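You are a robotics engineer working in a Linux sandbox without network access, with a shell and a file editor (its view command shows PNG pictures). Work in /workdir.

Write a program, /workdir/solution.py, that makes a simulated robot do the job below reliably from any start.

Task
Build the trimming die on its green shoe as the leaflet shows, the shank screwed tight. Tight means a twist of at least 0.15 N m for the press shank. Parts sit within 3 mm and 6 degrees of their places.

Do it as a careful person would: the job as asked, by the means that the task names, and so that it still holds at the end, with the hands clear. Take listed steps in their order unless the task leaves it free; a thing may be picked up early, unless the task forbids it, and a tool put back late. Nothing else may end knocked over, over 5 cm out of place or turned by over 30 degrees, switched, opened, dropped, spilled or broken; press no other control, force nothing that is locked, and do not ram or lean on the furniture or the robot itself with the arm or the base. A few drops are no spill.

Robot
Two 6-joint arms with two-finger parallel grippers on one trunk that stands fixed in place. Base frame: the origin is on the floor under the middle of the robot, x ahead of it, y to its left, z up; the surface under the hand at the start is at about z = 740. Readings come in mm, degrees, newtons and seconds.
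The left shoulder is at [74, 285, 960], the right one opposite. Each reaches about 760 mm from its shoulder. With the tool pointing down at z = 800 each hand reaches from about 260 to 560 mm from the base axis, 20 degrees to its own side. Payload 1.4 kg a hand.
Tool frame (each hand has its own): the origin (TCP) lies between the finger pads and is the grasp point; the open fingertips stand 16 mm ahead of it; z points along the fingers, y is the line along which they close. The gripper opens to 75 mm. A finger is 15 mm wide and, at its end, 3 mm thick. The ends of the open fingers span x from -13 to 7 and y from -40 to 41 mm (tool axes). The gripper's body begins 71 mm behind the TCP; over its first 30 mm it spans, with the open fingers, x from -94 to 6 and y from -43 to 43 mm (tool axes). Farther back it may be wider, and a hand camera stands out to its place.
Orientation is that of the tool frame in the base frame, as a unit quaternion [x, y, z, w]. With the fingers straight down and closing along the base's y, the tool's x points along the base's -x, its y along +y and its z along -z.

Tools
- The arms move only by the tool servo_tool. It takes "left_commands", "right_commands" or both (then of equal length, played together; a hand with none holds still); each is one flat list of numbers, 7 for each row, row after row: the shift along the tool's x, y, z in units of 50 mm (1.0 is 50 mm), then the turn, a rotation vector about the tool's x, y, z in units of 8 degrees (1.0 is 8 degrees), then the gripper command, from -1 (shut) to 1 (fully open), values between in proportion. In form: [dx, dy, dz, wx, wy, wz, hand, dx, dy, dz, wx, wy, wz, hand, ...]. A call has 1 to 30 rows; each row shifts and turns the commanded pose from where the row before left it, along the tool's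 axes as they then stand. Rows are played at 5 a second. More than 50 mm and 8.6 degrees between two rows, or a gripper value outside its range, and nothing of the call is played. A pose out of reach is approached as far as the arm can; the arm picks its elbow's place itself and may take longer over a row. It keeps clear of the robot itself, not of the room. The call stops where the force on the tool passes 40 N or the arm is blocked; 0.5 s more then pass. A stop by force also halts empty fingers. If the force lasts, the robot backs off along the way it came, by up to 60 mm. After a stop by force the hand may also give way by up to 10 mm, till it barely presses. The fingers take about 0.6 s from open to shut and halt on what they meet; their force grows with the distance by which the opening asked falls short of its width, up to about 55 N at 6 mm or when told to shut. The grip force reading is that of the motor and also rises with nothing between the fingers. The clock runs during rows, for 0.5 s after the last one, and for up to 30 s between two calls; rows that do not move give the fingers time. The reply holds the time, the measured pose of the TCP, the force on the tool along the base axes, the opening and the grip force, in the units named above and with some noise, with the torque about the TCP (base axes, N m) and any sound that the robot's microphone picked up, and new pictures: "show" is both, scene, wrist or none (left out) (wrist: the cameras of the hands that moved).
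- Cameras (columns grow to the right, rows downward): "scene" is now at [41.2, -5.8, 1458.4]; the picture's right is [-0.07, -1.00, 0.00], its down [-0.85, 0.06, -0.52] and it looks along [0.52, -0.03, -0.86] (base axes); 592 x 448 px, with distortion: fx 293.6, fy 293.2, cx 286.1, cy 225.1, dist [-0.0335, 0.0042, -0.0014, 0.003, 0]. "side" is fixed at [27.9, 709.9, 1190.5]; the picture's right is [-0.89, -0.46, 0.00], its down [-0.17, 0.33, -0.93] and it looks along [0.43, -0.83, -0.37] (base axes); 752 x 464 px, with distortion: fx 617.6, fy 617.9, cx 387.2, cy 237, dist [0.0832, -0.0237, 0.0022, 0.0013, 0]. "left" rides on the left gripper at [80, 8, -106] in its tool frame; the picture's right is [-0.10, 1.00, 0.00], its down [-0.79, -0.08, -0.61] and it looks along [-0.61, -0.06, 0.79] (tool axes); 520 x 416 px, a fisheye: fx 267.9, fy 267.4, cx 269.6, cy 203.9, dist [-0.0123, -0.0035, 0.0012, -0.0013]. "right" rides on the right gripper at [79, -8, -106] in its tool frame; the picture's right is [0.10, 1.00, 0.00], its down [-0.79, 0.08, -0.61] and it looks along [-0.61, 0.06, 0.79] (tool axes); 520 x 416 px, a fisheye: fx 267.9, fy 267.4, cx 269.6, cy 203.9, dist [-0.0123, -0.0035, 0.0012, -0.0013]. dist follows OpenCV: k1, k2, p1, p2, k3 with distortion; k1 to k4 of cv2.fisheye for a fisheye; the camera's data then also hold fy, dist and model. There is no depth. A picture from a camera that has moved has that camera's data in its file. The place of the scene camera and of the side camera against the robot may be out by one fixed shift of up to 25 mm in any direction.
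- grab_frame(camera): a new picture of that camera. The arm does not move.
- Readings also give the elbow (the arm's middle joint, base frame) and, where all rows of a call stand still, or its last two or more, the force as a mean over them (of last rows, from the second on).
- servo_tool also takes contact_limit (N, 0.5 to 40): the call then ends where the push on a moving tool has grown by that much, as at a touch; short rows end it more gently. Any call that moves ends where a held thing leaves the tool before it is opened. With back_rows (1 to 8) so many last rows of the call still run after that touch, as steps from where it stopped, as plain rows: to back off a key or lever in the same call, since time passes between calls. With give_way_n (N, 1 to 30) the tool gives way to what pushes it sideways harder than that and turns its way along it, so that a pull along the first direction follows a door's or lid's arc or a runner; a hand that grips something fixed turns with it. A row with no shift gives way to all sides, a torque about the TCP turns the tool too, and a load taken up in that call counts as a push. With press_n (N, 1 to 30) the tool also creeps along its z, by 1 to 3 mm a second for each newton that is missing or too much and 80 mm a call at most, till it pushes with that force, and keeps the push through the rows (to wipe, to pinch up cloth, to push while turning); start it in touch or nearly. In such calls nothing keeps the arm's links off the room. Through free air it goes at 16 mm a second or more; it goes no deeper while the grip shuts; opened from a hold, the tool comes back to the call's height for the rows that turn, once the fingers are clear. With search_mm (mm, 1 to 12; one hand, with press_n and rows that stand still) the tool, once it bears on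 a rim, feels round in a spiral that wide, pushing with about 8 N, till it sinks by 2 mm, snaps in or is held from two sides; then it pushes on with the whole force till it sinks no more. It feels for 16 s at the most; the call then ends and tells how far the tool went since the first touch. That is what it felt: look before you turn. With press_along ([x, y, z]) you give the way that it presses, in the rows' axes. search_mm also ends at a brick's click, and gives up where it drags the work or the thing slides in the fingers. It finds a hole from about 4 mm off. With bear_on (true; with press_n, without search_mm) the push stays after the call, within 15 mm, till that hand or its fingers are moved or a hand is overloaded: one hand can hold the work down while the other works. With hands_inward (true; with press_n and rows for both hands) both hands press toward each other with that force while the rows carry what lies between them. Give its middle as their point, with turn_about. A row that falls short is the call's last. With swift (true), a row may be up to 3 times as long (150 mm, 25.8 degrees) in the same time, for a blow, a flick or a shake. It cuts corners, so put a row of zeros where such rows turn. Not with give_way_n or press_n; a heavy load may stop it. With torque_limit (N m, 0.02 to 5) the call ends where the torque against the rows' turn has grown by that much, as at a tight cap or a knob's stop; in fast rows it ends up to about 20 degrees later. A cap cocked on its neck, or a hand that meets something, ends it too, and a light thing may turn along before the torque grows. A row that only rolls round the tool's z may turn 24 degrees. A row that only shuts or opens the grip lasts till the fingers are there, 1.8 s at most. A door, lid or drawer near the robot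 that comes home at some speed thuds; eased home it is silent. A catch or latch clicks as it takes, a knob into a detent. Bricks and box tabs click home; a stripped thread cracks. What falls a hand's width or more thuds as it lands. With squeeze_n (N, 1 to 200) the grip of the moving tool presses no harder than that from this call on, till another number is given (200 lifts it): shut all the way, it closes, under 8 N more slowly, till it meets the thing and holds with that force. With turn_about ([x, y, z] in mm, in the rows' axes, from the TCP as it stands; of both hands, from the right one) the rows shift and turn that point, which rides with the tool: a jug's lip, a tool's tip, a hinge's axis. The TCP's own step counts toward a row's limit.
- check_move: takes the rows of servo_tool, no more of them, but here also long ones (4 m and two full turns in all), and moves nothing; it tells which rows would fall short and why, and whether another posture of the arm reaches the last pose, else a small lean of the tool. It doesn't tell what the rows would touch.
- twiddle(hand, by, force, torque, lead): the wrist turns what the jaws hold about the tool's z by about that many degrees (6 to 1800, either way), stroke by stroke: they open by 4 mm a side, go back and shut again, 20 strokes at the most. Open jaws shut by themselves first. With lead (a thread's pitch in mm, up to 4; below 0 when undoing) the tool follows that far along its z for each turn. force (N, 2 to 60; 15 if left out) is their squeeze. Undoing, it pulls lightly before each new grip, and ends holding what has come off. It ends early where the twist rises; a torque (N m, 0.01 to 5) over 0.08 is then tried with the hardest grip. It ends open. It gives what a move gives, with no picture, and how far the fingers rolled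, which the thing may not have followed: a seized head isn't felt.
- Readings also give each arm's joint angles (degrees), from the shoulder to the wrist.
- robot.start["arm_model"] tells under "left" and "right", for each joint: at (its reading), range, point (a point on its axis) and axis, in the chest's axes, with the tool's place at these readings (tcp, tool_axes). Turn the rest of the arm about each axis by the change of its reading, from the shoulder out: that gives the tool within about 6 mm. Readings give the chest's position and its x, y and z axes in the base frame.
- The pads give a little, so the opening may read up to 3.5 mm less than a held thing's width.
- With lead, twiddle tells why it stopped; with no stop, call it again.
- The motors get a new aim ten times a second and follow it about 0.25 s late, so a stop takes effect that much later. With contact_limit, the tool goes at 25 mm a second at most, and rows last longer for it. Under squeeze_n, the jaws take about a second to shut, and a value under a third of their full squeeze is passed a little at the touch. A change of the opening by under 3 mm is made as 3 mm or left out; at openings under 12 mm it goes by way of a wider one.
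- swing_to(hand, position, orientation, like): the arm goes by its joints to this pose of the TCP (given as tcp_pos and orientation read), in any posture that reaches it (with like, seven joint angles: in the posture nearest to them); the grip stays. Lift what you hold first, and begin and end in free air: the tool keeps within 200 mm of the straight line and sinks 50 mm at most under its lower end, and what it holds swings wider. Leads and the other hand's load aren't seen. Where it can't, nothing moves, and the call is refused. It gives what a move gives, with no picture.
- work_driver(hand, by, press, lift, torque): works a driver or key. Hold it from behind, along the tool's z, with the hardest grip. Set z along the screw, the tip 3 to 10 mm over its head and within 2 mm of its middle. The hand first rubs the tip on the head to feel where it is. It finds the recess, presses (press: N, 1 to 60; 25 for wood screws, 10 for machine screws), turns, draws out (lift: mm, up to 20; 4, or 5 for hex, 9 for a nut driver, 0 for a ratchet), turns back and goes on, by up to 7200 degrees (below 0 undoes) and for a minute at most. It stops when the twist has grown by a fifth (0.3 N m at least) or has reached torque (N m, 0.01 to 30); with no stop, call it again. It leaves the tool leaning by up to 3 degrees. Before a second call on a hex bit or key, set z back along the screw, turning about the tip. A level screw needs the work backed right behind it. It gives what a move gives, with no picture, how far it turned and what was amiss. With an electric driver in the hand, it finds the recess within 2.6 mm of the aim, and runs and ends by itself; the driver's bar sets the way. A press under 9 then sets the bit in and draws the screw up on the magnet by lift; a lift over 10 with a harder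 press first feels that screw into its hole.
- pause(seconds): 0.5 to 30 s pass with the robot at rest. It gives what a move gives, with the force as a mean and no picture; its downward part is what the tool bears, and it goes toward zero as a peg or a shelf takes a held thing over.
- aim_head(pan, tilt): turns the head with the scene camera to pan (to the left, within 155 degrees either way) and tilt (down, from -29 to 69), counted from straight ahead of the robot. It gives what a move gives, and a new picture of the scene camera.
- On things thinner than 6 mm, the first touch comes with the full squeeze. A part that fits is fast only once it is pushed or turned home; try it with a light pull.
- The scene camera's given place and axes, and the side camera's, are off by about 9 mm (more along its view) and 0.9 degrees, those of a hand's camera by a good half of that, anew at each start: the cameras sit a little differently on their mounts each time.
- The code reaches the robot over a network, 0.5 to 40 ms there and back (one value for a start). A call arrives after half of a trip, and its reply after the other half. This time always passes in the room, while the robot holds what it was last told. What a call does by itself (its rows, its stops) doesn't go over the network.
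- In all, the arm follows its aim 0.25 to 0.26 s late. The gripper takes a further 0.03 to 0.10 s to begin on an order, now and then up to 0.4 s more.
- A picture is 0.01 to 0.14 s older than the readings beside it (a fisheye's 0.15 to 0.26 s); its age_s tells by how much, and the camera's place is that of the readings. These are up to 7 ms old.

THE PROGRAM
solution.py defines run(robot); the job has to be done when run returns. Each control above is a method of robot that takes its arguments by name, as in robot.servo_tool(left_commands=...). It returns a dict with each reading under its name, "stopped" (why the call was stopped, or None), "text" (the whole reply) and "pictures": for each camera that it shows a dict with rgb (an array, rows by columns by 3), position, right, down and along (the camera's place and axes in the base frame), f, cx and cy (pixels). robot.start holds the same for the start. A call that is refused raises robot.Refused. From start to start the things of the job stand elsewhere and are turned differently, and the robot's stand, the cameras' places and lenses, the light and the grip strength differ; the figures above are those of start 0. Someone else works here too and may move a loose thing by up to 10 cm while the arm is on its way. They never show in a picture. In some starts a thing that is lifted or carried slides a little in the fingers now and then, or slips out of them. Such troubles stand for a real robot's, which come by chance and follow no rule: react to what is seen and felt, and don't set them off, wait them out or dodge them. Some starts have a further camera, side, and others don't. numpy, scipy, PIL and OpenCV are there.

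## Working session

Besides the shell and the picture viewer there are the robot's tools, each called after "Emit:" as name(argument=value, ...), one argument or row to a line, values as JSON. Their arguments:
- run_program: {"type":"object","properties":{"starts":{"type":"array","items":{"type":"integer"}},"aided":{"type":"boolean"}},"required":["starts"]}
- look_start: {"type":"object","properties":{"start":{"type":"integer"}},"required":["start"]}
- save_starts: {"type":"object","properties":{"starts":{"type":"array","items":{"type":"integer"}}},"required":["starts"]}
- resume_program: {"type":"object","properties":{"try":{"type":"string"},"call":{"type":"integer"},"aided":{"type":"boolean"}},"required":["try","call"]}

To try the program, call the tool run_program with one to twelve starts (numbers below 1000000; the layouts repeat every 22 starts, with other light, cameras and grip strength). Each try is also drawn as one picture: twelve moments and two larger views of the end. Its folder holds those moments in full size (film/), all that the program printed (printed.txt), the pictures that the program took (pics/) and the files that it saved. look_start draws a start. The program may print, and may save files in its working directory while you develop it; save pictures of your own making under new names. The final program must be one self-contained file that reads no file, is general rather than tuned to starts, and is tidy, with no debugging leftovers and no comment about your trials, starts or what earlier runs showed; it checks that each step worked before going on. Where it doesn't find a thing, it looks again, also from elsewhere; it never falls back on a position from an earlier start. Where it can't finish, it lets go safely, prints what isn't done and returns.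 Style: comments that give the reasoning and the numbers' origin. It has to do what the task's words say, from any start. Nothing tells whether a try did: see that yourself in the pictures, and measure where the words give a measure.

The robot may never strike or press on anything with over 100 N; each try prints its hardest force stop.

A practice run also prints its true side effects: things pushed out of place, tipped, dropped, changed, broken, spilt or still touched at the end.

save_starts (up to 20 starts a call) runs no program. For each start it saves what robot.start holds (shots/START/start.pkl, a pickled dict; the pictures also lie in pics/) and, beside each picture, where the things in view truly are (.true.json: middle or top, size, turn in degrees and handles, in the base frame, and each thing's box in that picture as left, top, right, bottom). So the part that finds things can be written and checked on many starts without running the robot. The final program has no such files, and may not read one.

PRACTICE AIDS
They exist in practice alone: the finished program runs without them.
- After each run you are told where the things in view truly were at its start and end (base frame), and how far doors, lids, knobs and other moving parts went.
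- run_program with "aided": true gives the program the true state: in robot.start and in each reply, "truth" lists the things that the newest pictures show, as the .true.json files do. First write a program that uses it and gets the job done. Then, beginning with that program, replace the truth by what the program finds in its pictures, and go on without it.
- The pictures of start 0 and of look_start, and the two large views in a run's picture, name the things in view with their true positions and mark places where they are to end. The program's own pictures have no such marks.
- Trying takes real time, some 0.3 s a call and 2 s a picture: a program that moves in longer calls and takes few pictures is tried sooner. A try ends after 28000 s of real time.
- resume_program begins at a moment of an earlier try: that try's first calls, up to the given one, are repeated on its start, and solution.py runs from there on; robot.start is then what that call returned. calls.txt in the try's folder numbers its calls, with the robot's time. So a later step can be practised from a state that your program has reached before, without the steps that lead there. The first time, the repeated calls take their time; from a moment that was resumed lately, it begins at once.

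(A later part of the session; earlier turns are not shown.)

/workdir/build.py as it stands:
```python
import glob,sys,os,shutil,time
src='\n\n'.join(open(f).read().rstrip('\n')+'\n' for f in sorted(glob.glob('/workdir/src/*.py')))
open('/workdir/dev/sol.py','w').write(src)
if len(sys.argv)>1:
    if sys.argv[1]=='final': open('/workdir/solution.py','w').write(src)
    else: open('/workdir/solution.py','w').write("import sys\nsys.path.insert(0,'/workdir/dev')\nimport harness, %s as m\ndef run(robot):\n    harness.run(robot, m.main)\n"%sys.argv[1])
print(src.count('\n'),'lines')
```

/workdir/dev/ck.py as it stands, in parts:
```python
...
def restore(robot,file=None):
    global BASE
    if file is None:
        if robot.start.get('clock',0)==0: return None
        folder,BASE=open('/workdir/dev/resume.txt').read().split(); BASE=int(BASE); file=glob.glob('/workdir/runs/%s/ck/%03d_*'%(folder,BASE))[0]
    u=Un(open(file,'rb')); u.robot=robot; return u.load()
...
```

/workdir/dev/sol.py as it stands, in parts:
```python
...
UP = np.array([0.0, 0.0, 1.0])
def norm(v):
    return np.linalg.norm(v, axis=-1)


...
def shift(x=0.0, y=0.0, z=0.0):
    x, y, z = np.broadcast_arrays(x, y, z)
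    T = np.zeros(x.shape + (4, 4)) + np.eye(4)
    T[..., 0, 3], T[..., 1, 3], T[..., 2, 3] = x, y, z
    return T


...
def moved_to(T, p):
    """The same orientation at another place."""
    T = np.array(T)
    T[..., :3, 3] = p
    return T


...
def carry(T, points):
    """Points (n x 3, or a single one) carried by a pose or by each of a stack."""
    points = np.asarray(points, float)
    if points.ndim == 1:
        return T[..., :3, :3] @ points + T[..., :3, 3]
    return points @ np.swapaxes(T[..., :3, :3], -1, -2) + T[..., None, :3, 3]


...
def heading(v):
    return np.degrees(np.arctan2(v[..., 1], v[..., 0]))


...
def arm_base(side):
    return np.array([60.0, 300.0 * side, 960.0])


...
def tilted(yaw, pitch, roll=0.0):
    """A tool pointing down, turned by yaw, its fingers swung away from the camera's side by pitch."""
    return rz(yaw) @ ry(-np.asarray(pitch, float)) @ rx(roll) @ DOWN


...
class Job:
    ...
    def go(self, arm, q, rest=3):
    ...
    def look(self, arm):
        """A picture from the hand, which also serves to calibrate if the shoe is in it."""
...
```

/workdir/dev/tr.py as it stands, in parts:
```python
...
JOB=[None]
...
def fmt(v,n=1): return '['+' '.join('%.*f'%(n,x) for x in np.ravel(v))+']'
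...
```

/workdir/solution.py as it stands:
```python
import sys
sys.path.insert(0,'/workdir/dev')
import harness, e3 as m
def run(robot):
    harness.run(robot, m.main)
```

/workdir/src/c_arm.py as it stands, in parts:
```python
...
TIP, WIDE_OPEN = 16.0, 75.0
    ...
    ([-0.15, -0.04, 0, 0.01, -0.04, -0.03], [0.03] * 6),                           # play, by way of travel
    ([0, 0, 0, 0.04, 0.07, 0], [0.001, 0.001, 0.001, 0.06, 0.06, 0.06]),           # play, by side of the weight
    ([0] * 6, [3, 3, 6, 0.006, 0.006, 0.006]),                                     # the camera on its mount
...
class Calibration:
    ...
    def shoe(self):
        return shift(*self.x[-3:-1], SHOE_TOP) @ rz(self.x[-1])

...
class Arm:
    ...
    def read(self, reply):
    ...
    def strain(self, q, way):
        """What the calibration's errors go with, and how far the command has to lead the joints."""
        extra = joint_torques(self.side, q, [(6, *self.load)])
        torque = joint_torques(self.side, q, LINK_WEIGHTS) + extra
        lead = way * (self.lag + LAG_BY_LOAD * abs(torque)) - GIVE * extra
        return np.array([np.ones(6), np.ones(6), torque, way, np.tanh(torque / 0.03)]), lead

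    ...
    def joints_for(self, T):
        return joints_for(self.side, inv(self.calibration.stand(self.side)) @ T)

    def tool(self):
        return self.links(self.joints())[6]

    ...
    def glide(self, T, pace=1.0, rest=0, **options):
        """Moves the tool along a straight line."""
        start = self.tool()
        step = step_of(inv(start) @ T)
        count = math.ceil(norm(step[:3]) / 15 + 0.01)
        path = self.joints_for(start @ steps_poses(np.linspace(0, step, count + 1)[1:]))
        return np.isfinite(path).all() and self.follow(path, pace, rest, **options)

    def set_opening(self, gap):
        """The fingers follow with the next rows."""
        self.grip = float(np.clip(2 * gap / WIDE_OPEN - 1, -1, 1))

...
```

```bash
cd /workdir && cut -c1-170 runs/015_start1/log.txt | sed -n 17,260p | grep -v "^   .* go  " | head -190
```

```text
== checkpoint 36 calibrated t=80
PICK dowel pin right at [358.0 -352.0 774.0] grip [0.0 0.0 20.0] pitch 0 cost 2.3 q [-16 25 122 34 90 60] [23 58 60 62 89 97]
      fit refit ['dowel pin'] pic 1 shoe 0.00 0 False score [0.52] moved [0.7 0.9 0.0 -0.6 -0.3 0.1] at [-310.3 175.6 -10.0]
     39    85 r pick     at [-310.5 175.8 31.7] miss [-0.1 -0.0 -0.4 0.2 0.2 0.0] load 0 F [-0 1 2] gap 24.2 
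     40    86 r pick     at [-309.8 175.9 10.5] miss [0.7 0.1 0.5 0.1 -0.1 0.3] load 0 F [0 1 2] gap 24.2 
     42    90 r pick     at [-310.1 175.1 35.1] miss [0.2 -0.5 0.1 -0.2 -0.2 -0.0] load 0 F [-0 0 -2] gap 10.6 
      in hand [1.0 0.0 -0.1 0.0 -0.2 0.0]
      fit refit ['dowel pin'] pic 2 shoe 0.63 190 True score [0.48] moved [-0.6 -0.1 0.3 0.4 1.0 -0.0] at [-39.2 24.5 40.3]
     45    96 r seek     at [-36.8 25.6 25.2] miss [1.2 0.6 -1.8 0.3 -0.1 -0.2] load 0 F [0 0 0] gap 10.6 
     46    97 r seek     at [-38.2 24.5 18.3] miss [-0.2 -0.5 3.3 0.0 -0.1 0.1] load 0 F [1 2 2] gap 10.6 
     47    99 r seek     at [-38.0 24.7 14.2] miss [0.2 0.2 -1.1 -0.1 0.0 0.0] load -12 F [1 0 13] gap 10.6 
     48   100 r seek     at [-37.4 26.7 11.3] miss [0.8 2.2 -4.0 0.4 0.1 0.2] load -20 F [-3 1 17] gap 10.6 
     49   102 r seek     at [-38.1 25.0 12.3] miss [0.2 0.5 1.0 0.1 0.0 0.0] load -2 F [-1 1 -0] gap 10.6 
     50   104 r lower    at [-37.8 24.6 11.4] miss [0.2 -0.4 12.4 0.1 -0.5 -0.1] load -2 F [5 2 9] gap 10.6 
     51   105 r lower    at [-37.9 24.7 11.3] miss [0.1 -0.3 4.9 -0.0 -0.6 -0.2] load -8 F [2 0 13] gap 10.6 
     52   106 r lower    at [-37.5 25.1 11.1] miss [0.5 0.1 4.8 0.1 -0.3 -0.1] load -14 F [-3 -2 14] gap 10.6 
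     53   108 r lower    at [-37.5 25.5 7.4] miss [0.5 0.5 1.3 0.0 0.1 -0.1] load -20 F [-0 0 20] gap 10.6 
     54   109 r lower    at [-37.1 25.9 1.8] miss [0.9 0.9 -0.6 0.1 0.1 0.3] load -20 F [-2 -0 18] gap 10.6 
     55   110 r lower    at [-37.1 25.8 -1.0] miss [0.9 0.8 -0.0 0.0 0.1 0.3] load -20 F [0 2 19] gap 10.6 
     56   112 r lower    at [-37.2 25.9 -1.2] miss [0.9 0.9 0.8 0.1 0.1 0.3] load -20 F [-2 1 18] gap 10.6 
     57   113 r lower    at [-37.6 28.2 -6.1] miss [0.4 3.2 -3.9 0.5 0.2 0.4] load -26 F [0 1 24] gap 10.6 
     58   114 r lower    at [-37.4 28.0 -6.4] miss [0.6 3.0 0.7 0.4 0.1 0.2] load -26 F [1 1 26] gap 10.6 
     59   116 r lower    at [-37.9 24.7 -2.8] miss [0.1 -0.3 3.6 -0.3 -0.3 0.0] load -2 F [-4 -1 -3] gap 10.6 
     60   118 r release  at [-35.6 21.7 21.1] miss [1.7 -3.3 4.0 -0.6 -0.4 -0.0] load 0 F [-1 -0 -1] gap 23.7 
     61   120 r release  at [-35.5 21.2 64.9] miss [0.1 -0.5 -1.2 0.0 -0.0 0.0] load 0 F [0 1 -2] gap 23.7 
      fit refit ['dowel pin'] pic 3 shoe 0.66 195 True score [0.63] moved [1.1 0.7 1.4 -1.2 0.5 -0.0] at [-36.9 25.7 1.4]
== checkpoint 62 dowel pin t=120
PICK dowel pin right at [350.0 -439.0 774.0] grip [-4.7 0.0 22.5] pitch 36 cost 2.5 q [-15 14 140 5 119 52] [36 44 89 11 92 4]
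      fit refit ['dowel pin'] pic 4 shoe 0.00 0 False score [0.49] moved [-1.4 0.5 0.5 0.6 1.0 0.2] at [-399.4 184.1 -9.5]
     65   125 r pick     at [-394.1 185.4 34.8] miss [0.4 0.2 -0.2 -0.4 -0.1 0.0] load 0 F [1 -0 2] gap 23.7 
     66   127 r pick     at [-394.5 186.2 12.6] miss [0.0 0.9 -0.3 0.3 0.2 0.0] load 0 F [0 -0 1] gap 23.7 
     68   131 r pick     at [-400.2 185.6 37.1] miss [-0.7 0.9 1.6 0.4 0.3 0.1] load 0 F [-0 0 -2] gap 10.6 
      in hand [0.0 0.0 0.3 0.0 0.2 0.0]
      fit refit ['dowel pin'] pic 5 shoe 0.79 184 True score [0.45] moved [0.6 -0.6 0.6 -0.8 0.6 0.0] at [39.2 23.9 40.7]
     71   138 r seek     at [38.0 25.2 26.3] miss [-0.0 0.2 -0.7 0.1 0.0 0.0] load 0 F [-1 0 0] gap 10.6 
     72   140 r seek     at [39.0 23.7 16.7] miss [1.0 -1.3 1.7 -0.3 -0.1 0.1] load 0 F [1 -0 1] gap 10.6 
     73   141 r seek     at [39.3 24.8 8.4] miss [0.3 1.1 -5.3 0.3 0.4 0.4] load -12 F [0 -0 10] gap 10.6 
     74   143 r seek     at [39.6 26.7 -0.5] miss [0.6 3.0 -14.2 0.7 0.1 0.3] load -20 F [4 5 12] gap 10.6 
     75   145 r seek     at [38.2 23.7 0.6] miss [-0.8 0.0 1.0 -0.0 -0.1 -0.1] load -2 F [-1 -2 3] gap 10.6 
     76   147 r lower    at [38.5 23.4 0.7] miss [0.4 -0.9 1.7 -0.2 0.0 -0.2] load -2 F [-2 -1 5] gap 10.6 
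     77   148 r lower    at [39.1 23.8 0.5] miss [1.0 -0.5 1.5 -0.1 -0.2 -0.0] load -8 F [-2 -2 10] gap 10.6 
     78   149 r lower    at [39.1 25.5 -5.2] miss [1.0 1.1 -4.2 0.5 -0.3 0.1] load -14 F [0 0 11] gap 10.6 
     79   151 r lower    at [39.0 24.2 -5.5] miss [0.9 -0.1 0.8 0.2 -0.3 -0.0] load -14 F [-0 1 15] gap 10.6 
     80   152 r lower    at [37.9 26.5 -7.3] miss [-0.2 2.1 -0.9 0.5 -0.2 0.0] load -20 F [0 0 20] gap 10.6 
     81   153 r lower    at [39.2 25.5 -6.3] miss [1.1 1.1 2.0 0.3 -0.3 0.1] load -20 F [-2 -2 21] gap 10.6 
     82   155 r lower    at [37.9 28.8 -12.9] miss [-0.2 4.5 -5.7 1.3 0.3 0.2] load -26 F [-3 -1 25] gap 10.6 
     83   156 r lower    at [39.0 29.8 -13.6] miss [0.9 5.5 0.3 1.1 0.2 0.3] load -26 F [-2 -1 29] gap 10.6 
     84   159 r lower    at [37.9 23.7 -5.2] miss [-0.2 -0.7 8.4 -0.5 -0.4 -0.0] load -2 F [-2 -0 2] gap 10.6 
     85   161 r release  at [34.5 27.2 17.6] miss [-0.9 -1.2 1.0 -0.5 0.1 -0.0] load 0 F [4 2 -1] gap 24.5 
     86   162 r release  at [33.4 26.1 61.7] miss [-1.0 -1.1 -0.9 -0.2 0.2 0.2] load 0 F [1 0 -2] gap 24.5 
      fit refit ['dowel pin'] pic 6 shoe 0.79 190 True score [0.51] moved [-0.7 0.6 -2.4 -1.4 -1.7 0.0] at [37.3 25.6 -2.4]
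== checkpoint 87 dowel pin t=162
PICK dowel pin right at [589.0 -200.0 774.0] grip [-4.7 0.0 22.5] pitch 36 cost 2.5 q [11 46 90 9 85 -6] [24 46 87 12 86 -5]
      fit refit ['dowel pin'] pic 7 shoe 0.79 162 True score [0.57] moved [-0.3 0.9 0.7 -0.4 -0.3 0.0] at [-162.0 -57.3 -9.3]
     90   167 r pick     at [-163.6 -52.8 35.1] miss [-0.1 -0.1 -0.0 0.1 -0.0 0.1] load 0 F [0 -0 1] gap 24.5 
     91   169 r pick     at [-164.6 -52.8 12.5] miss [-1.1 -0.1 -0.6 -0.1 0.1 -0.3] load 0 F [0 -1 1] gap 24.5 
     93   173 r pick     at [-163.2 -57.5 34.9] miss [-0.2 0.2 -0.8 -0.1 -0.0 -0.2] load 0 F [1 -0 -2] gap 10.6 
      in hand [0.3 0.0 0.8 0.0 0.0 0.0]
      fit refit ['dowel pin'] pic 8 shoe 0.75 197 True score [0.50] moved [0.7 -0.9 -0.5 -1.1 -1.5 0.0] at [-36.7 -26.2 41.1]
     96   176 r seek     at [-37.1 -24.1 28.1] miss [0.9 0.9 1.1 0.1 0.0 0.3] load 0 F [0 0 0] gap 10.6 
     97   178 r seek     at [-38.3 -24.8 20.0] miss [-0.3 0.2 5.0 0.1 0.1 -0.0] load 0 F [-2 -1 4] gap 10.6 
     98   180 r seek     at [-37.5 -23.8 16.1] miss [0.9 0.9 -0.9 0.2 -0.0 0.0] load -12 F [-1 0 11] gap 10.6 
     99   182 r seek     at [-37.3 -21.8 11.4] miss [1.1 3.0 -5.6 0.9 0.0 0.1] load -20 F [1 0 16] gap 10.6 
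    100   184 r seek     at [-39.1 -24.2 13.4] miss [-0.8 0.6 2.0 -0.1 -0.0 -0.0] load -2 F [2 0 3] gap 10.6 
    101   185 r lower    at [-38.8 -24.5 12.4] miss [-0.3 0.1 13.4 -0.2 -0.1 -0.1] load -2 F [-4 -2 10] gap 10.6 
    102   187 r lower    at [-38.3 -24.6 13.0] miss [0.2 0.0 5.7 -0.3 -0.0 -0.1] load -8 F [-3 -2 11] gap 10.6 
    103   188 r lower    at [-37.6 -23.5 12.2] miss [1.0 1.1 4.1 -0.2 -0.1 0.1] load -14 F [-3 -1 14] gap 10.6 
    104   190 r lower    at [-37.1 -22.2 4.6] miss [1.4 2.4 -2.6 0.5 -0.1 0.3] load -20 F [0 -0 18] gap 10.6 
    105   191 r lower    at [-37.8 -20.9 -4.3] miss [0.8 3.7 -3.9 0.5 -0.0 0.4] load -20 F [0 2 18] gap 10.6 
    106   192 r lower    at [-37.1 -22.7 -6.3] miss [1.4 1.9 -1.0 0.5 -0.0 0.4] load -20 F [-2 -1 19] gap 10.6 
    107   194 r lower    at [-37.9 -20.7 -8.5] miss [0.6 3.9 -1.2 0.8 0.1 0.4] load -20 F [-2 0 21] gap 10.6 
    108   195 r lower    at [-37.8 -20.7 -8.6] miss [0.7 3.9 0.9 0.8 0.1 0.4] load -20 F [0 0 21] gap 10.6 
    109   196 r lower    at [-37.9 -18.1 -14.5] miss [0.7 6.5 -4.9 1.3 0.2 0.5] load -26 F [1 2 26] gap 10.6 
    110   198 r lower    at [-37.8 -18.0 -14.9] miss [0.8 6.6 0.6 1.2 0.1 0.5] load -26 F [-3 1 29] gap 10.6 
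    111   201 r lower    at [-38.6 -24.4 -5.5] miss [-0.0 0.2 9.4 -0.4 -0.1 0.2] load -2 F [-4 -2 8] gap 10.6 
    112   202 r release  at [-43.5 -21.8 17.3] miss [-2.3 -2.1 1.4 -0.5 0.4 -0.2] load 0 F [-1 1 3] gap 23.7 
    113   204 r release  at [-44.9 -22.8 63.1] miss [-1.4 -1.0 0.8 -0.3 0.2 -0.2] load 0 F [0 -0 -2] gap 23.7 
      fit refit ['dowel pin'] pic 9 shoe 0.76 183 True score [0.52] moved [-0.1 -0.2 -4.4 -0.8 -1.0 -0.0] at [-38.1 -25.2 -4.4]
== checkpoint 114 dowel pin t=204
PICK dowel pin right at [575.0 -443.0 774.0] grip [-7.1 0.0 25.7] pitch 36 cost 5.0 q [-22 64 51 59 54 -79] [32 52 73 19 91 2]
      fit refit ['dowel pin'] pic 10 shoe 0.63 178 True score [0.55] moved [-1.6 0.2 0.8 0.1 -0.4 0.1] at [-406.1 -41.3 -9.2]
    117   210 r pick     at [-409.7 -35.2 36.8] miss [2.6 2.4 -1.7 0.5 -0.3 0.2] load 0 F [-1 1 1] gap 23.7 
    118   212 r pick     at [-411.5 -36.0 16.2] miss [0.9 1.6 -0.2 0.4 -0.0 0.2] load 0 F [0 0 1] gap 23.7 
    120   216 r pick     at [-406.0 -40.2 35.7] miss [-0.2 0.4 -0.1 0.1 0.4 0.1] load 0 F [-0 0 -3] gap 10.7 
      in hand [0.3 0.0 2.5 0.0 -0.1 0.0]
      fit refit ['dowel pin'] pic 11 shoe 0.77 150 True score [0.36] moved [0.1 -0.3 -0.1 -1.8 -0.5 0.0] at [40.8 -23.4 40.6]
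    123   223 r seek     at [36.1 -24.9 26.9] miss [-1.9 0.1 -0.1 0.2 0.3 -0.0] load 0 F [-0 0 1] gap 10.7 
    124   225 r seek     at [38.3 -29.8 22.1] miss [0.3 -4.8 7.1 -1.1 -0.3 -0.4] load 0 F [0 0 2] gap 10.7 
    125   227 r seek     at [38.9 -29.4 21.2] miss [0.6 0.4 2.1 -0.1 -0.1 -0.1] load -12 F [-3 -2 12] gap 10.7 
    126   229 r seek     at [39.4 -27.4 20.1] miss [1.0 2.4 0.9 0.2 -0.2 0.0] load -20 F [-0 -1 18] gap 10.7 
    127   231 r seek     at [35.7 -29.4 22.9] miss [-2.6 0.5 2.9 0.1 0.4 -0.2] load -2 F [0 1 -1] gap 10.7 
    128   232 r seek     at [36.3 -22.2 27.3] miss [-1.5 -0.5 0.3 -0.1 0.5 -0.2] load 0 F [5 3 -1] gap 10.7 
    129   234 r seek     at [38.5 -23.4 19.9] miss [0.7 -1.8 4.9 -0.6 -0.3 -0.2] load 0 F [0 1 1] gap 10.7 
    130   236 r seek     at [38.5 -22.3 12.1] miss [0.0 1.1 -4.8 0.0 0.0 -0.1] load -12 F [-2 -1 10] gap 10.7 
    131   238 r seek     at [39.3 -21.6 5.0] miss [0.9 1.8 -11.9 0.4 -0.1 0.1] load -20 F [2 2 14] gap 10.7 
    132   240 r seek     at [37.5 -23.8 5.3] miss [-1.0 -0.4 0.3 -0.2 -0.0 -0.1] load -2 F [2 2 1] gap 10.7 
    133   241 r lower    at [37.6 -23.8 5.1] miss [-0.1 0.5 6.1 -0.2 -0.1 -0.0] load -2 F [-5 -4 3] gap 10.7 
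    134   243 r lower    at [38.4 -24.0 4.9] miss [0.6 0.4 4.8 -0.1 -0.2 0.0] load -8 F [-5 -3 9] gap 10.7 
    135   244 r lower    at [38.5 -22.5 1.4] miss [0.8 1.9 1.5 0.1 -0.1 0.2] load -14 F [-1 -1 13] gap 10.7 
    136   246 r lower    at [38.2 -22.7 -0.9] miss [0.4 1.7 0.1 0.1 -0.0 0.1] load -14 F [-2 1 13] gap 10.7 
    137   247 r lower    at [38.5 -22.7 -2.1] miss [0.8 1.7 -0.3 0.1 -0.0 0.1] load -14 F [0 1 14] gap 10.7 
    138   248 r lower    at [38.2 -19.9 -8.7] miss [0.4 4.5 -5.6 0.7 0.2 0.3] load -20 F [1 2 17] gap 10.7 
    139   250 r lower    at [38.3 -20.3 -9.0] miss [0.6 4.0 0.8 0.6 0.1 0.3] load -20 F [-2 -1 22] gap 10.7 
    140   251 r lower    at [38.2 -17.9 -15.0] miss [0.4 6.5 -5.0 1.2 0.3 0.4] load -26 F [-3 -0 24] gap 10.7 
    141   253 r lower    at [38.3 -17.8 -15.3] miss [0.6 6.6 0.6 1.2 0.3 0.4] load -26 F [-2 -0 27] gap 10.7 
    142   255 r lower    at [37.2 -23.9 -6.1] miss [-0.5 0.5 9.2 -0.3 -0.1 0.0] load -2 F [-1 0 4] gap 10.7 
    143   257 r release  at [30.7 -19.4 17.6] miss [-2.8 -2.3 1.0 -0.6 0.2 -0.4] load 0 F [3 3 -1] gap 23.7 
    144   259 r release  at [28.2 -18.8 62.6] miss [-2.5 0.6 -0.0 0.0 0.3 -0.1] load 0 F [-1 -0 -1] gap 23.7 
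      fit refit ['dowel pin'] pic 12 shoe 0.78 136 True score [0.53] moved [-0.5 0.4 -5.2 -1.1 -0.9 -0.0] at [37.5 -24.6 -5.2]
== checkpoint 145 dowel pin t=259
PICK die block left at [328.0 238.0 761.0] grip [-4.7 -5.5 12.5] pitch 36 cost 3.5 q [26 28 126 36 125 106] [31 62 55 42 60 -52]
      fit refit ['die block'] pic 13 shoe 0.00 0 False score [0.64] moved [0.8 2.2 0.6 0.3 -0.1 -0.5] at [280.0 200.1 -22.4]
    149   269 l pick     at [274.5 195.6 11.7] miss [0.4 -0.2 -0.4 -0.3 0.0 0.2] load 0 F [1 0 0] gap 40.0 
    150   270 l pick     at [273.9 196.5 -10.7] miss [-0.1 0.6 -0.8 0.0 -0.1 -0.1] load 0 F [-1 1 0] gap 40.0 
    152   274 l pick     at [281.4 201.5 21.5] miss [1.2 0.4 -1.1 0.1 0.1 -0.1] load 4 F [-1 -0 -6] gap 27.8 
      in hand [1.0 0.0 0.8 0.0 -0.1 0.0]
      fit refit ['die block'] pic 14 shoe 0.59 90 True score [0.61] moved [-0.8 0.0 0.3 0.5 0.2 0.5] at [0.2 19.1 47.3]
    156   285 l seek     at [-0.0 21.1 35.6] miss [-0.0 1.6 -0.4 0.2 -0.4 -0.0] load 4 F [6 -3 -4] gap 27.7 
    157   287 l seek     at [-0.2 19.4 21.3] miss [-0.2 -0.1 -2.7 0.0 -0.2 0.0] load 4 F [-4 2 -4] gap 27.7 
    158   288 l lower    at [-0.2 19.5 8.7] miss [-0.1 0.1 0.7 0.1 -0.1 0.1] load 2 F [1 -0 0] gap 27.7 
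    159   290 l lower    at [-0.2 19.5 8.6] miss [-0.1 0.0 0.9 0.1 -0.1 0.1] load 2 F [1 -0 4] gap 27.7 
    160   291 l lower    at [-0.5 19.5 8.7] miss [-0.4 0.0 1.1 0.0 -0.1 0.1] load -2 F [0 -1 4] gap 27.7 
    161   292 l lower    at [-0.2 19.2 8.7] miss [-0.1 -0.3 0.0 0.0 -0.1 0.1] load 2 F [2 -2 -1] gap 27.7 
    162   294 l release  at [4.9 23.9 22.9] miss [-0.2 -0.6 1.8 -0.1 0.1 0.1] load 0 F [-2 -0 0] gap 39.7 
    163   296 l release  at [4.4 23.2 67.0] miss [-0.5 -0.7 -0.9 -0.1 0.2 0.2] load 0 F [-0 -1 -2] gap 39.7 
      fit refit ['die block'] pic 15 shoe 0.61 96 True score [0.64] moved [0.4 -0.1 0.5 0.6 -0.2 0.4] at [0.4 19.4 9.5]
== checkpoint 164 die block t=296
PICK die block right at [321.0 93.0 761.0] grip [-4.7 -5.5 12.5] pitch 36 cost 3.7 q [50 64 55 69 54 -105] [22 65 47 53 56 -64]
      fit refit ['die block'] pic 16 shoe 0.00 0 False score [0.68] moved [0.1 1.2 0.8 0.2 -0.1 -0.1] at [134.4 207.7 -22.2]
    169   311 r pick     at [136.0 202.2 12.9] miss [-0.9 1.4 0.7 0.2 0.2 0.2] load 0 F [-0 -2 0] gap 39.7 
    170   313 r pick     at [136.4 201.1 -9.0] miss [-0.5 0.3 0.7 0.0 0.0 0.1] load 0 F [-0 -1 2] gap 39.7 
    172   316 r pick     at [132.3 208.6 19.7] miss [-2.5 1.1 -3.0 0.4 0.6 -0.3] load 4 F [-0 0 -6] gap 27.8 
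      in hand [-0.4 0.0 0.3 0.0 0.2 0.0]
      fit refit ['die block'] pic 17 shoe 0.66 61 True score [0.57] moved [-0.6 0.3 1.2 -0.1 -1.1 -0.1] at [-1.9 -21.1 48.9]
    175   322 r seek     at [-2.5 -15.3 30.3] miss [-2.5 4.2 -5.7 1.1 0.2 -0.3] load 4 F [5 0 -5] gap 27.8 
    176   323 r seek     at [-0.1 -19.4 26.1] miss [-0.1 0.1 2.1 0.1 0.0 -0.2] load 4 F [0 -1 -2] gap 27.8 
    177   325 r lower    at [0.5 -19.6 24.2] miss [0.6 -0.2 16.2 -0.1 -0.1 -0.3] load 2 F [5 1 6] gap 27.8 
    178   327 r lower    at [0.8 -19.8 23.9] miss [0.8 -0.4 15.9 -0.2 -0.2 -0.4] load 2 F [5 0 7] gap 27.8 
    179   328 r lower    at [0.7 -19.2 24.5] miss [0.7 0.3 5.6 -0.1 0.0 -0.1] load -2 F [-6 -0 2] gap 27.8 
    180   330 r lower    at [0.2 -18.2 24.6] miss [0.2 1.2 0.1 0.3 -0.1 -0.2] load 2 F [-9 -3 -4] gap 27.8 
    181   332 r release  at [-4.0 -23.7 38.3] miss [0.0 0.2 1.0 0.0 0.1 0.1] load 0 F [-2 -1 0] gap 39.8 
    182   334 r release  at [-3.2 -25.2 87.5] miss [0.8 -1.5 4.1 -0.6 -0.6 0.1] load 0 F [-1 -0 0] gap 39.8 
      fit refit ['die block'] pic 18 shoe 0.58 76 True score [0.62] moved [-2.0 -0.3 1.7 -0.0 0.7 0.5] at [-2.0 -19.8 10.7]
== checkpoint 183 die block t=334
PICK guide pillar right at [576.0 -288.0 819.0] grip [-2.0 0.0 48.5] pitch 30 cost 1.9 q [1 39 81 31 82 -14] [23 37 85 29 93 7]
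      fit refit ['guide pillar'] pic 19 shoe 0.75 128 True score [0.65] moved [-0.1 1.6 -0.0 -0.4 -0.1 -0.1] at [-249.6 -42.7 35.0]
    186   339 r pick     at [-250.9 -40.3 105.9] miss [-0.6 0.1 0.5 -0.0 -0.1 -0.2] load 0 F [1 -1 1] gap 27.8 
    187   341 r pick     at [-250.6 -40.7 88.2] miss [-0.3 -0.2 4.8 -0.3 -0.1 -0.2] load 0 F [0 -1 1] gap 27.8 
    189   345 r pick     at [-250.3 -39.9 79.3] miss [-0.1 3.0 -0.7 0.5 -0.0 0.0] load 2 F [-0 0 -3] gap 15.0 
      in hand [-0.5 0.0 -4.1 0.0 0.4 0.0]
      fit refit ['guide pillar'] pic 20 shoe 0.82 130 True score [0.49] moved [0.3 -0.6 1.0 -2.7 -0.9 0.0] at [-74.5 -0.1 81.0]
    192   349 r seek     at [-75.2 0.2 68.3] miss [0.8 0.2 2.3 -0.1 -0.1 -0.1] load 2 F [0 0 0] gap 15.0 
    193   351 r seek     at [-76.6 1.0 55.9] miss [-0.6 1.0 1.9 -0.0 0.3 0.0] load 2 F [-0 1 0] gap 15.0 
    194   353 r seek     at [-76.5 3.8 34.7] miss [0.1 2.8 -18.2 1.2 0.3 0.2] load -10 F [2 1 3] gap 15.0 
    195   355 r seek     at [-76.6 5.5 33.8] miss [-0.0 4.5 -19.1 1.5 0.4 0.3] load -18 F [-0 1 8] gap 15.0 
    196   357 r seek     at [-77.3 4.2 33.5] miss [-0.8 3.3 -0.4 0.6 0.2 0.2] load -0 F [3 2 -1] gap 15.0 
    197   358 r lower    at [-77.5 4.1 33.5] miss [-0.8 2.0 1.0 0.4 0.2 -0.1] load -0 F [3 1 0] gap 15.0 
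    198   360 r lower    at [-76.5 4.2 33.3] miss [0.2 2.1 0.9 0.3 0.1 -0.1] load -6 F [0 -0 9] gap 15.0 
    199   361 r lower    at [-75.5 4.1 33.5] miss [1.2 2.0 1.1 0.2 0.0 0.0] load -12 F [0 0 13] gap 15.0 
    200   362 r lower    at [-75.2 5.6 33.1] miss [1.4 3.4 0.6 0.5 -0.0 0.1] load -18 F [-1 -1 18] gap 15.0 
    201   364 r lower    at [-76.2 7.9 29.9] miss [0.4 5.8 -2.2 1.0 0.1 0.2] load -24 F [-0 0 23] gap 15.0 
    202   365 r lower    at [-76.5 8.4 28.3] miss [0.2 6.3 -0.6 1.1 0.2 0.1] load -24 F [-1 1 26] gap 15.0 
    203   367 r lower    at [-76.5 8.7 27.2] miss [0.2 6.6 -0.1 1.2 0.3 0.1] load -24 F [1 0 26] gap 15.0 
    204   369 r lower    at [-77.4 4.4 33.1] miss [-0.7 2.3 5.9 0.0 -0.0 -0.0] load -0 F [-2 0 -2] gap 15.0 
    205   371 r release  at [-77.9 5.4 86.1] miss [0.0 -0.7 0.5 -0.3 0.1 0.0] load 0 F [3 2 0] gap 28.2 
    206   373 r release  at [-78.3 5.9 131.1] miss [-0.4 0.5 -0.0 0.1 0.1 -0.0] load 0 F [-0 0 -2] gap 28.2 
      fit refit ['guide pillar'] pic 21 shoe 0.82 122 True score [0.64] moved [-0.5 1.1 -1.0 -1.7 -0.5 -0.1] at [-76.5 1.1 34.0]
== checkpoint 207 guide pillar t=373
PICK guide pillar right at [580.0 -388.0 819.0] grip [-3.0 0.0 32.7] pitch 48 cost 2.2 q [-8 32 106 -6 94 3] [35 43 87 3 82 -7]
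      fit refit ['guide pillar'] pic 22 shoe 0.00 0 False score [0.64] moved [1.6 1.6 0.4 -0.1 0.0 0.0] at [-348.0 -45.6 35.4]
    210   377 r pick     at [-347.0 -41.5 89.7] miss [0.3 1.1 -0.4 0.3 -0.1 0.0] load 0 F [0 -0 2] gap 28.2 
    211   379 r pick     at [-346.9 -42.4 67.3] miss [0.4 0.3 -0.8 0.2 -0.1 0.1] load 0 F [1 -1 2] gap 28.2 
    213   383 r pick     at [-347.9 -44.6 77.5] miss [0.0 1.1 -3.0 0.7 0.1 -0.1] load 2 F [0 0 -4] gap 15.2 
      in hand [0.1 0.0 0.7 0.0 -0.1 0.0]
      fit refit ['guide pillar'] pic 23 shoe 0.78 36 False score [0.68] moved [1.2 -1.3 0.0 -1.4 -1.6 0.0] at [78.9 -0.3 80.5]
    216   389 r seek     at [76.3 -0.3 66.3] miss [0.3 -0.3 0.3 -0.3 0.2 0.2] load 2 F [0 -0 0] gap 15.2 
    217   391 r seek     at [75.4 1.2 56.4] miss [-0.6 1.2 2.4 -0.1 0.3 0.0] load 2 F [-1 -0 1] gap 15.2 
    218   393 r seek     at [74.8 3.9 34.8] miss [-0.6 2.7 -18.6 1.1 0.8 0.0] load -10 F [3 2 6] gap 15.2 
    219   395 r seek     at [75.6 5.6 34.3] miss [0.3 4.4 -19.1 1.3 0.7 0.2] load -18 F [5 3 11] gap 15.2 
    220   398 r seek     at [73.4 2.9 33.5] miss [-2.0 1.8 -0.8 0.5 0.6 -0.1] load -0 F [1 1 -1] gap 15.2 
    221   399 r lower    at [74.0 3.1 33.3] miss [-0.7 1.7 0.7 0.2 0.5 -0.1] load -0 F [-0 -0 7] gap 15.2 
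    222   401 r lower    at [74.6 3.3 33.8] miss [-0.1 1.9 1.6 0.3 0.2 0.0] load -6 F [-2 -1 9] gap 15.2 
    223   402 r lower    at [75.4 4.7 33.7] miss [0.7 3.2 0.9 0.5 0.1 0.0] load -12 F [-3 -2 14] gap 15.2 
    224   404 r lower    at [75.6 5.8 33.1] miss [0.9 4.4 0.4 0.7 0.0 0.2] load -18 F [-2 -1 20] gap 15.2 
    225   406 r lower    at [75.3 9.1 26.5] miss [0.6 7.6 -5.6 1.5 0.4 0.4] load -24 F [0 1 24] gap 15.2 
    226   407 r lower    at [75.4 9.2 26.1] miss [0.7 7.7 0.6 1.5 0.4 0.4] load -24 F [-2 -1 27] gap 15.2 
    227   410 r lower    at [73.4 2.6 32.8] miss [-1.4 1.2 6.7 -0.3 0.2 -0.1] load -0 F [-1 -0 -1] gap 15.2 
    228   412 r release  at [71.2 3.4 65.7] miss [-0.1 -1.5 1.0 -0.6 0.0 -0.2] load 0 F [2 2 -1] gap 28.2 
    229   414 r release  at [70.3 2.4 110.9] miss [-1.0 -1.0 0.1 -0.4 0.3 -0.0] load 0 F [-1 -1 -2] gap 28.2 
      fit refit ['guide pillar'] pic 24 shoe 0.79 27 False score [0.55] moved [-0.1 0.3 0.9 0.3 0.2 0.0] at [75.9 0.3 35.9]
```

```bash
cd /workdir && grep -v " go  " runs/015_start10/log.txt | sed -n '/checkpoint.*calibrated/,$p' | awk '/^PICK/{n++} n==2||/no way/' | cut -c1-120; grep -v " go  " runs/015_start1/log.txt | tail -32 | head -19| cut -c1-120
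```

```text
PICK dowel pin left at [508.0 -71.0 774.0] grip [-5.4 0.0 21.9] pitch 42 cost 2.6 q [36 54 77 11 73 -19] [34 31 116 -9 9
      fit refit ['dowel pin'] pic 4 shoe 0.65 36 False score [0.54] moved [1.8 2.1 1.0 0.1 0.2 0.2] at [-149.3 -25.9 -9.
     68   138 l pick     at [-143.9 -24.3 35.5] miss [0.6 -1.1 0.5 0.2 0.1 -0.1] load 0 F [1 -0 1] gap 23.8 
     69   140 l pick     at [-143.6 -23.9 12.3] miss [0.9 -0.6 -0.6 0.1 0.1 0.1] load 0 F [1 -1 2] gap 23.8 
     71   144 l pick     at [-147.5 -25.7 34.3] miss [1.5 0.5 -1.7 -0.1 0.1 0.3] load 0 F [-1 -1 -2] gap 10.4 
      in hand [0.3 0.0 1.0 0.0 0.2 0.0]
      fit refit ['dowel pin'] pic 5 shoe 0.74 196 True score [0.45] moved [0.1 0.0 1.5 0.7 -0.6 -0.0] at [-37.3 23.2 43.
     74   148 l seek     at [-38.5 24.6 27.9] miss [-0.5 -0.4 0.9 -0.0 -0.1 0.0] load 0 F [-0 0 0] gap 10.4 
     75   150 l seek     at [-38.9 24.3 21.4] miss [-0.9 -0.7 6.4 -0.3 0.5 -0.1] load 0 F [-3 1 6] gap 10.4 
     76   151 l seek     at [-38.0 26.9 15.8] miss [0.9 2.6 -2.5 0.4 -0.1 -0.1] load -12 F [-1 1 11] gap 10.4 
     77   153 l seek     at [-37.4 28.5 11.9] miss [1.5 4.2 -6.5 0.6 -0.7 -0.1] load -20 F [1 0 16] gap 10.4 
     78   155 l seek     at [-38.1 25.4 13.6] miss [0.8 1.1 1.7 0.6 -0.0 -0.0] load -2 F [-1 0 7] gap 10.4 
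     79   157 l lower    at [-39.2 24.1 12.3] miss [-1.1 -1.1 13.3 -0.6 0.4 0.1] load -2 F [-5 3 11] gap 10.4 
     80   158 l lower    at [-39.5 23.8 13.0] miss [-1.5 -1.4 5.7 -0.6 0.4 0.1] load -8 F [-2 1 11] gap 10.4 
     81   160 l lower    at [-39.0 24.9 11.9] miss [-1.0 -0.3 3.9 -0.1 0.5 -0.1] load -14 F [-4 1 16] gap 10.4 
     82   162 l lower    at [-38.1 26.8 9.9] miss [-0.0 1.6 3.0 0.4 0.1 -0.1] load -20 F [-3 2 22] gap 10.4 
     83   163 l lower    at [-37.7 28.2 6.4] miss [0.3 3.0 1.5 0.6 -0.3 -0.1] load -20 F [-2 2 23] gap 10.4 
     84   164 l lower    at [-36.9 28.3 4.7] miss [1.1 3.1 3.4 0.5 -0.3 -0.0] load -20 F [-4 0 24] gap 10.4 
     85   166 l lower    at [-37.1 28.3 4.3] miss [1.0 3.1 4.6 0.5 -0.3 -0.0] load -20 F [-4 1 24] gap 10.4 
     86   167 l lower    at [-37.5 28.6 3.6] miss [0.6 3.4 4.3 0.4 0.0 -0.2] load -26 F [-3 0 30] gap 10.4 
     87   170 l lower    at [-39.0 23.5 11.5] miss [-1.0 -1.7 7.9 -0.5 0.7 0.1] load -2 F [-6 4 6] gap 10.4 
     88   171 l release  at [-34.4 28.6 26.7] miss [1.4 -0.2 -5.3 0.5 -0.2 0.3] load 0 F [-1 1 -0] gap 23.8 
     89   173 l release  at [-33.5 28.2 70.9] miss [0.8 -0.5 -0.7 -0.0 0.0 0.2] load 0 F [-0 -0 -2] gap 23.8 
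      fit refit ['dowel pin'] pic 6 shoe 0.76 184 True score [0.24] moved [0.2 -0.2 9.0 -0.4 -0.6 -0.0] at [-37.8 24.8 9
== checkpoint 90 dowel pin t=173
no way for dowel pin
    240   435 r seek     at [-75.7 -0.7 104.2] miss [0.3 -0.7 3.2 -0.1 -0.0 -0.1] load 0 F [4 0 -0] gap 25.0 
    241   436 r seek     at [-75.2 1.2 113.4] miss [1.6 -0.3 0.4 -0.1 -0.2 0.2] load 0 F [2 -0 -1] gap 25.0 
    242   438 r seek     at [-76.4 1.3 100.4] miss [0.3 -0.2 -0.6 -0.3 0.0 0.3] load 0 F [-0 0 -0] gap 25.0 
    243   440 r lower    at [-77.9 1.4 73.2] miss [-1.7 0.7 -7.2 0.3 0.9 -0.1] load -2 F [-0 1 0] gap 25.0 
    244   442 r lower    at [-77.6 0.7 46.2] miss [-1.4 0.0 -7.0 0.5 0.7 -0.3] load -2 F [-0 -0 0] gap 25.0 
    245   443 r lower    at [-76.8 0.6 22.1] miss [-0.6 -0.1 -4.2 0.1 0.5 -0.0] load -2 F [0 1 0] gap 25.0 
    246   445 r lower    at [-75.7 0.3 12.2] miss [0.5 -0.3 1.2 0.2 -0.5 -0.1] load -2 F [2 -1 5] gap 25.0 
    247   446 r lower    at [-76.7 0.3 12.6] miss [-0.5 -0.4 1.6 -0.0 -0.1 -0.1] load -2 F [4 -0 1] gap 25.0 
    248   448 r lower    at [-76.2 0.3 12.4] miss [-0.0 -0.4 1.4 -0.1 -0.1 -0.1] load -6 F [-2 -1 7] gap 25.0 
    249   449 r lower    at [-76.6 0.8 12.8] miss [-0.4 0.1 0.5 0.1 -0.2 -0.1] load -2 F [-2 -1 -2] gap 25.0 
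    250   450 r release  at [-78.1 0.7 24.9] miss [0.4 -0.2 1.0 0.0 -0.2 0.0] load 0 F [-1 -0 -1] gap 37.9 
    251   452 r release  at [-78.0 -0.6 70.8] miss [0.2 -1.3 0.9 -0.6 -0.1 0.1] load 0 F [1 0 -2] gap 37.9 
      fit refit ['stop collar'] pic 27 shoe 0.65 68 True score [0.80] moved [0.0 0.2 2.6 0.5 0.5 0.1] at [-76.0 0.2 14.6
== checkpoint 252 stop collar t=452
PICK stop collar left at [408.0 -227.0 764.0] grip [-6.5 0.0 8.7] pitch 54 cost 3.1 q [62 65 68 -1 117 22] [19 48 92 3 4
Traceback (most recent call last):
  File "/workdir/dev/harness.py", line 54, in run
    try: main(r)
         ~~~~^^^
```

```bash
cd /workdir && python3 - <<'E'
s=open('src/c_arm.py').read()
s=s.replace("([0, 0, 0, 0.04, 0.07, 0], [0.001, 0.001, 0.001, 0.06, 0.06, 0.06]),           # play","([0, 0.2, 0.2, 0.04, 0.07, 0], [0.001, 0.001, 0.001, 0.06, 0.06, 0.06]),       # play")
s=s.replace("np.tanh(torque / 0.03)","np.tanh(torque / (0.03, 1, 0.6, 0.03, 0.03, 0.03))")
open('src/c_arm.py','w').write(s)
E
cat > dev/e4.py <<'E'
from tr import *
def main(robot):
    job=restore(robot); JOB[0]=job; a=job.arms[0]; S=job.calibration.shoe()
    p=[p for p in job.parts if p.seat is not None and norm(p.seat[:2,3]-(-38,25))<3][0]; top=carry(S,(-38,25,35))
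    a.set_opening(4); R=tilted(heading(top-arm_base(1)),15)
    at=lambda z:moved_to(R,top+UP*z)@shift(z=-TIP)
    job.go(a,a.joints_for(at(25))); job.look(a); a.glide(at(0),.15,2); log(a.tool()@shift(z=TIP)[:,3]-np.r_[top,0])
    for F in (3,8,12,16,20,24,28,32):
        z=carry(a.tool(),TIP*UP)[2]-top[2]; a.load=(-F,TIP*UP); a.glide(at(z-1),.1,2,free=False)
        if F>15: a.load=(-2,TIP*UP); a.glide(at(carry(a.tool(),TIP*UP)[2]-top[2]),.1,2,free=False)
        log('  tip',F,fmt(carry(a.tool(),TIP*UP)-top))
    a.load=(0,TIP*UP); a.glide(at(25),.2,2)
E
echo "015_start10 90" > dev/resume.txt; python3 build.py e4
```

```text
1312 lines
```

Emit:
resume_program(
  try="015_start10",
  call=90,
)

```text
start 10: the program ran to its end; ended at 203 s after 17 calls; force stops 0; side effects: none; picture: runs/016_start10/film.png
truly, at the start (base frame, mm): die shoe middle [480.0, 80.0, 768.0], turned -90.0 degrees; dowel pin middle [592.0, -160.0, 762.0], turned -161.0 degrees; dowel pin middle [508.0, -71.0, 774.0], turned -16.0 degrees; dowel pin middle [620.0, -192.0, 762.0], turned 76.0 degrees; dowel pin middle [330.0, -54.0, 774.0], turned -26.0 degrees; die block middle [308.0, 370.0, 761.0], turned 167.0 degrees; guide pillar middle [546.0, -135.0, 819.0], turned -90.0 degrees; stop collar middle [417.0, -66.0, 764.0], turned -27.0 degrees; die spring middle [426.0, -245.0, 766.0], turned 11.0 degrees; guide bush middle [362.0, -318.0, 761.0], turned -55.0 degrees; die block middle [379.0, 149.0, 761.0], turned -100.0 degrees; guide pillar middle [546.0, -235.0, 819.0], turned -90.0 degrees; stop collar middle [348.0, -249.0, 764.0], turned -179.0 degrees; die spring middle [459.0, -319.0, 766.0], turned 89.0 degrees; guide bush middle [279.0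, 158.0, 749.0], turned 139.0 degrees; stripper plate middle [435.0, 340.0, 764.0], turned -90.0 degrees
truly, at the end (base frame, mm): die shoe middle [480.0, 80.0, 768.0], turned -90.0 degrees; dowel pin middle [592.0, -160.0, 762.0], turned -161.0 degrees; dowel pin middle [455.0, 42.0, 778.0], turned 12.0 degrees; dowel pin middle [620.0, -192.0, 762.0], turned 76.0 degrees; dowel pin middle [455.0, 118.0, 782.0], turned -15.0 degrees; die block middle [308.0, 370.0, 761.0], turned 168.0 degrees; guide pillar middle [546.0, -135.0, 819.0], turned -90.0 degrees; stop collar middle [417.0, -66.0, 764.0], turned -27.0 degrees; die spring middle [426.0, -245.0, 766.0], turned 11.0 degrees; guide bush middle [362.0, -318.0, 761.0], turned -55.0 degrees; die block middle [379.0, 149.0, 761.0], turned -100.0 degrees; guide pillar middle [546.0, -235.0, 819.0], turned -90.0 degrees; stop collar middle [348.0, -249.0, 764.0], turned -179.0 degrees; die spring middle [459.0, -319.0, 766.0], turned 89.0 degrees; guide bush middle [279.0, 158.0, 749.0], turned 139.0 degrees; stripper plate middle [435.0, 340.0, 764.0], turned -90.0 degrees
calls 17 clock 203.5 cpu 1
```

```bash
cd /workdir && cut -c1-120 runs/016*/log.txt
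```

```text
     91   176 l go       at [-35.2 29.9 75.5] miss [0.5 1.4 0.0 0.1 0.1 -0.2] load 0 F [-4 3 -0] gap 3.2 
     93   178 l          at [-35.5 28.9 51.3] miss [0.2 0.5 0.8 -0.0 -0.1 -0.1] load 0 F [-0 1 1] gap 3.2 
[-0.47  0.21  0.82  1.  ]
     94   179 l          at [-35.5 28.9 51.0] miss [0.3 0.4 0.8 -0.2 -0.3 0.0] load -3 F [-2 2 4] gap 3.2 
  tip 3 [-0.4 0.3 0.6]
     95   181 l          at [-35.3 28.8 50.2] miss [0.5 0.4 0.2 0.0 -0.2 0.1] load -8 F [-3 3 8] gap 3.2 
  tip 8 [-0.4 0.5 -0.2]
     96   182 l          at [-35.3 29.1 50.0] miss [0.5 0.6 0.8 0.1 -0.2 0.1] load -12 F [-3 1 13] gap 3.2 
  tip 12 [-0.7 0.5 -0.5]
     97   183 l          at [-35.4 29.0 49.7] miss [0.4 0.6 0.7 0.1 -0.1 0.1] load -16 F [-2 2 17] gap 3.2 
     98   185 l          at [-35.0 28.5 50.8] miss [0.8 0.0 2.7 0.3 0.1 0.2] load -2 F [2 -2 3] gap 3.2 
  tip 16 [-0.1 0.7 0.4]
     99   187 l          at [-35.8 29.7 49.0] miss [-0.0 1.2 -0.8 -0.1 -0.2 0.1] load -20 F [-1 2 20] gap 3.2 
    100   189 l          at [-35.6 29.2 49.4] miss [0.1 0.7 2.4 0.2 0.2 0.0] load -2 F [-1 0 8] gap 3.2 
  tip 20 [-0.8 0.1 -1.1]
    101   190 l          at [-32.7 34.7 43.2] miss [3.0 6.3 -5.2 1.5 -0.9 -0.1] load -24 F [-1 1 23] gap 3.2 
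    102   192 l          at [-32.7 33.5 44.1] miss [3.1 5.0 3.4 1.0 -0.5 -0.1] load -2 F [1 -1 4] gap 3.2 
  tip 24 [-5.3 3.2 -6.4]
    103   194 l          at [-32.2 34.3 30.2] miss [3.5 5.9 -12.8 1.9 -1.2 -0.2] load -28 F [-1 0 24] gap 3.2 
    104   197 l          at [-33.1 32.5 31.6] miss [2.7 4.0 4.2 0.9 -0.4 0.2] load -2 F [1 -0 4] gap 3.2 
  tip 28 [-4.3 2.8 -19.0]
    105   199 l          at [-31.2 37.0 24.3] miss [4.5 8.5 -6.1 2.0 -1.3 0.2] load -32 F [-2 2 31] gap 3.2 
    106   201 l          at [-33.3 32.5 31.2] miss [2.4 4.0 10.1 0.7 -0.4 0.4] load -2 F [-1 -0 6] gap 3.2 
  tip 32 [-4.2 2.6 -19.3]
    107   204 l          at [-35.6 26.6 74.0] miss [0.1 -1.8 -1.4 0.0 0.0 0.1] load 0 F [0 0 -2] gap 3.2 
```

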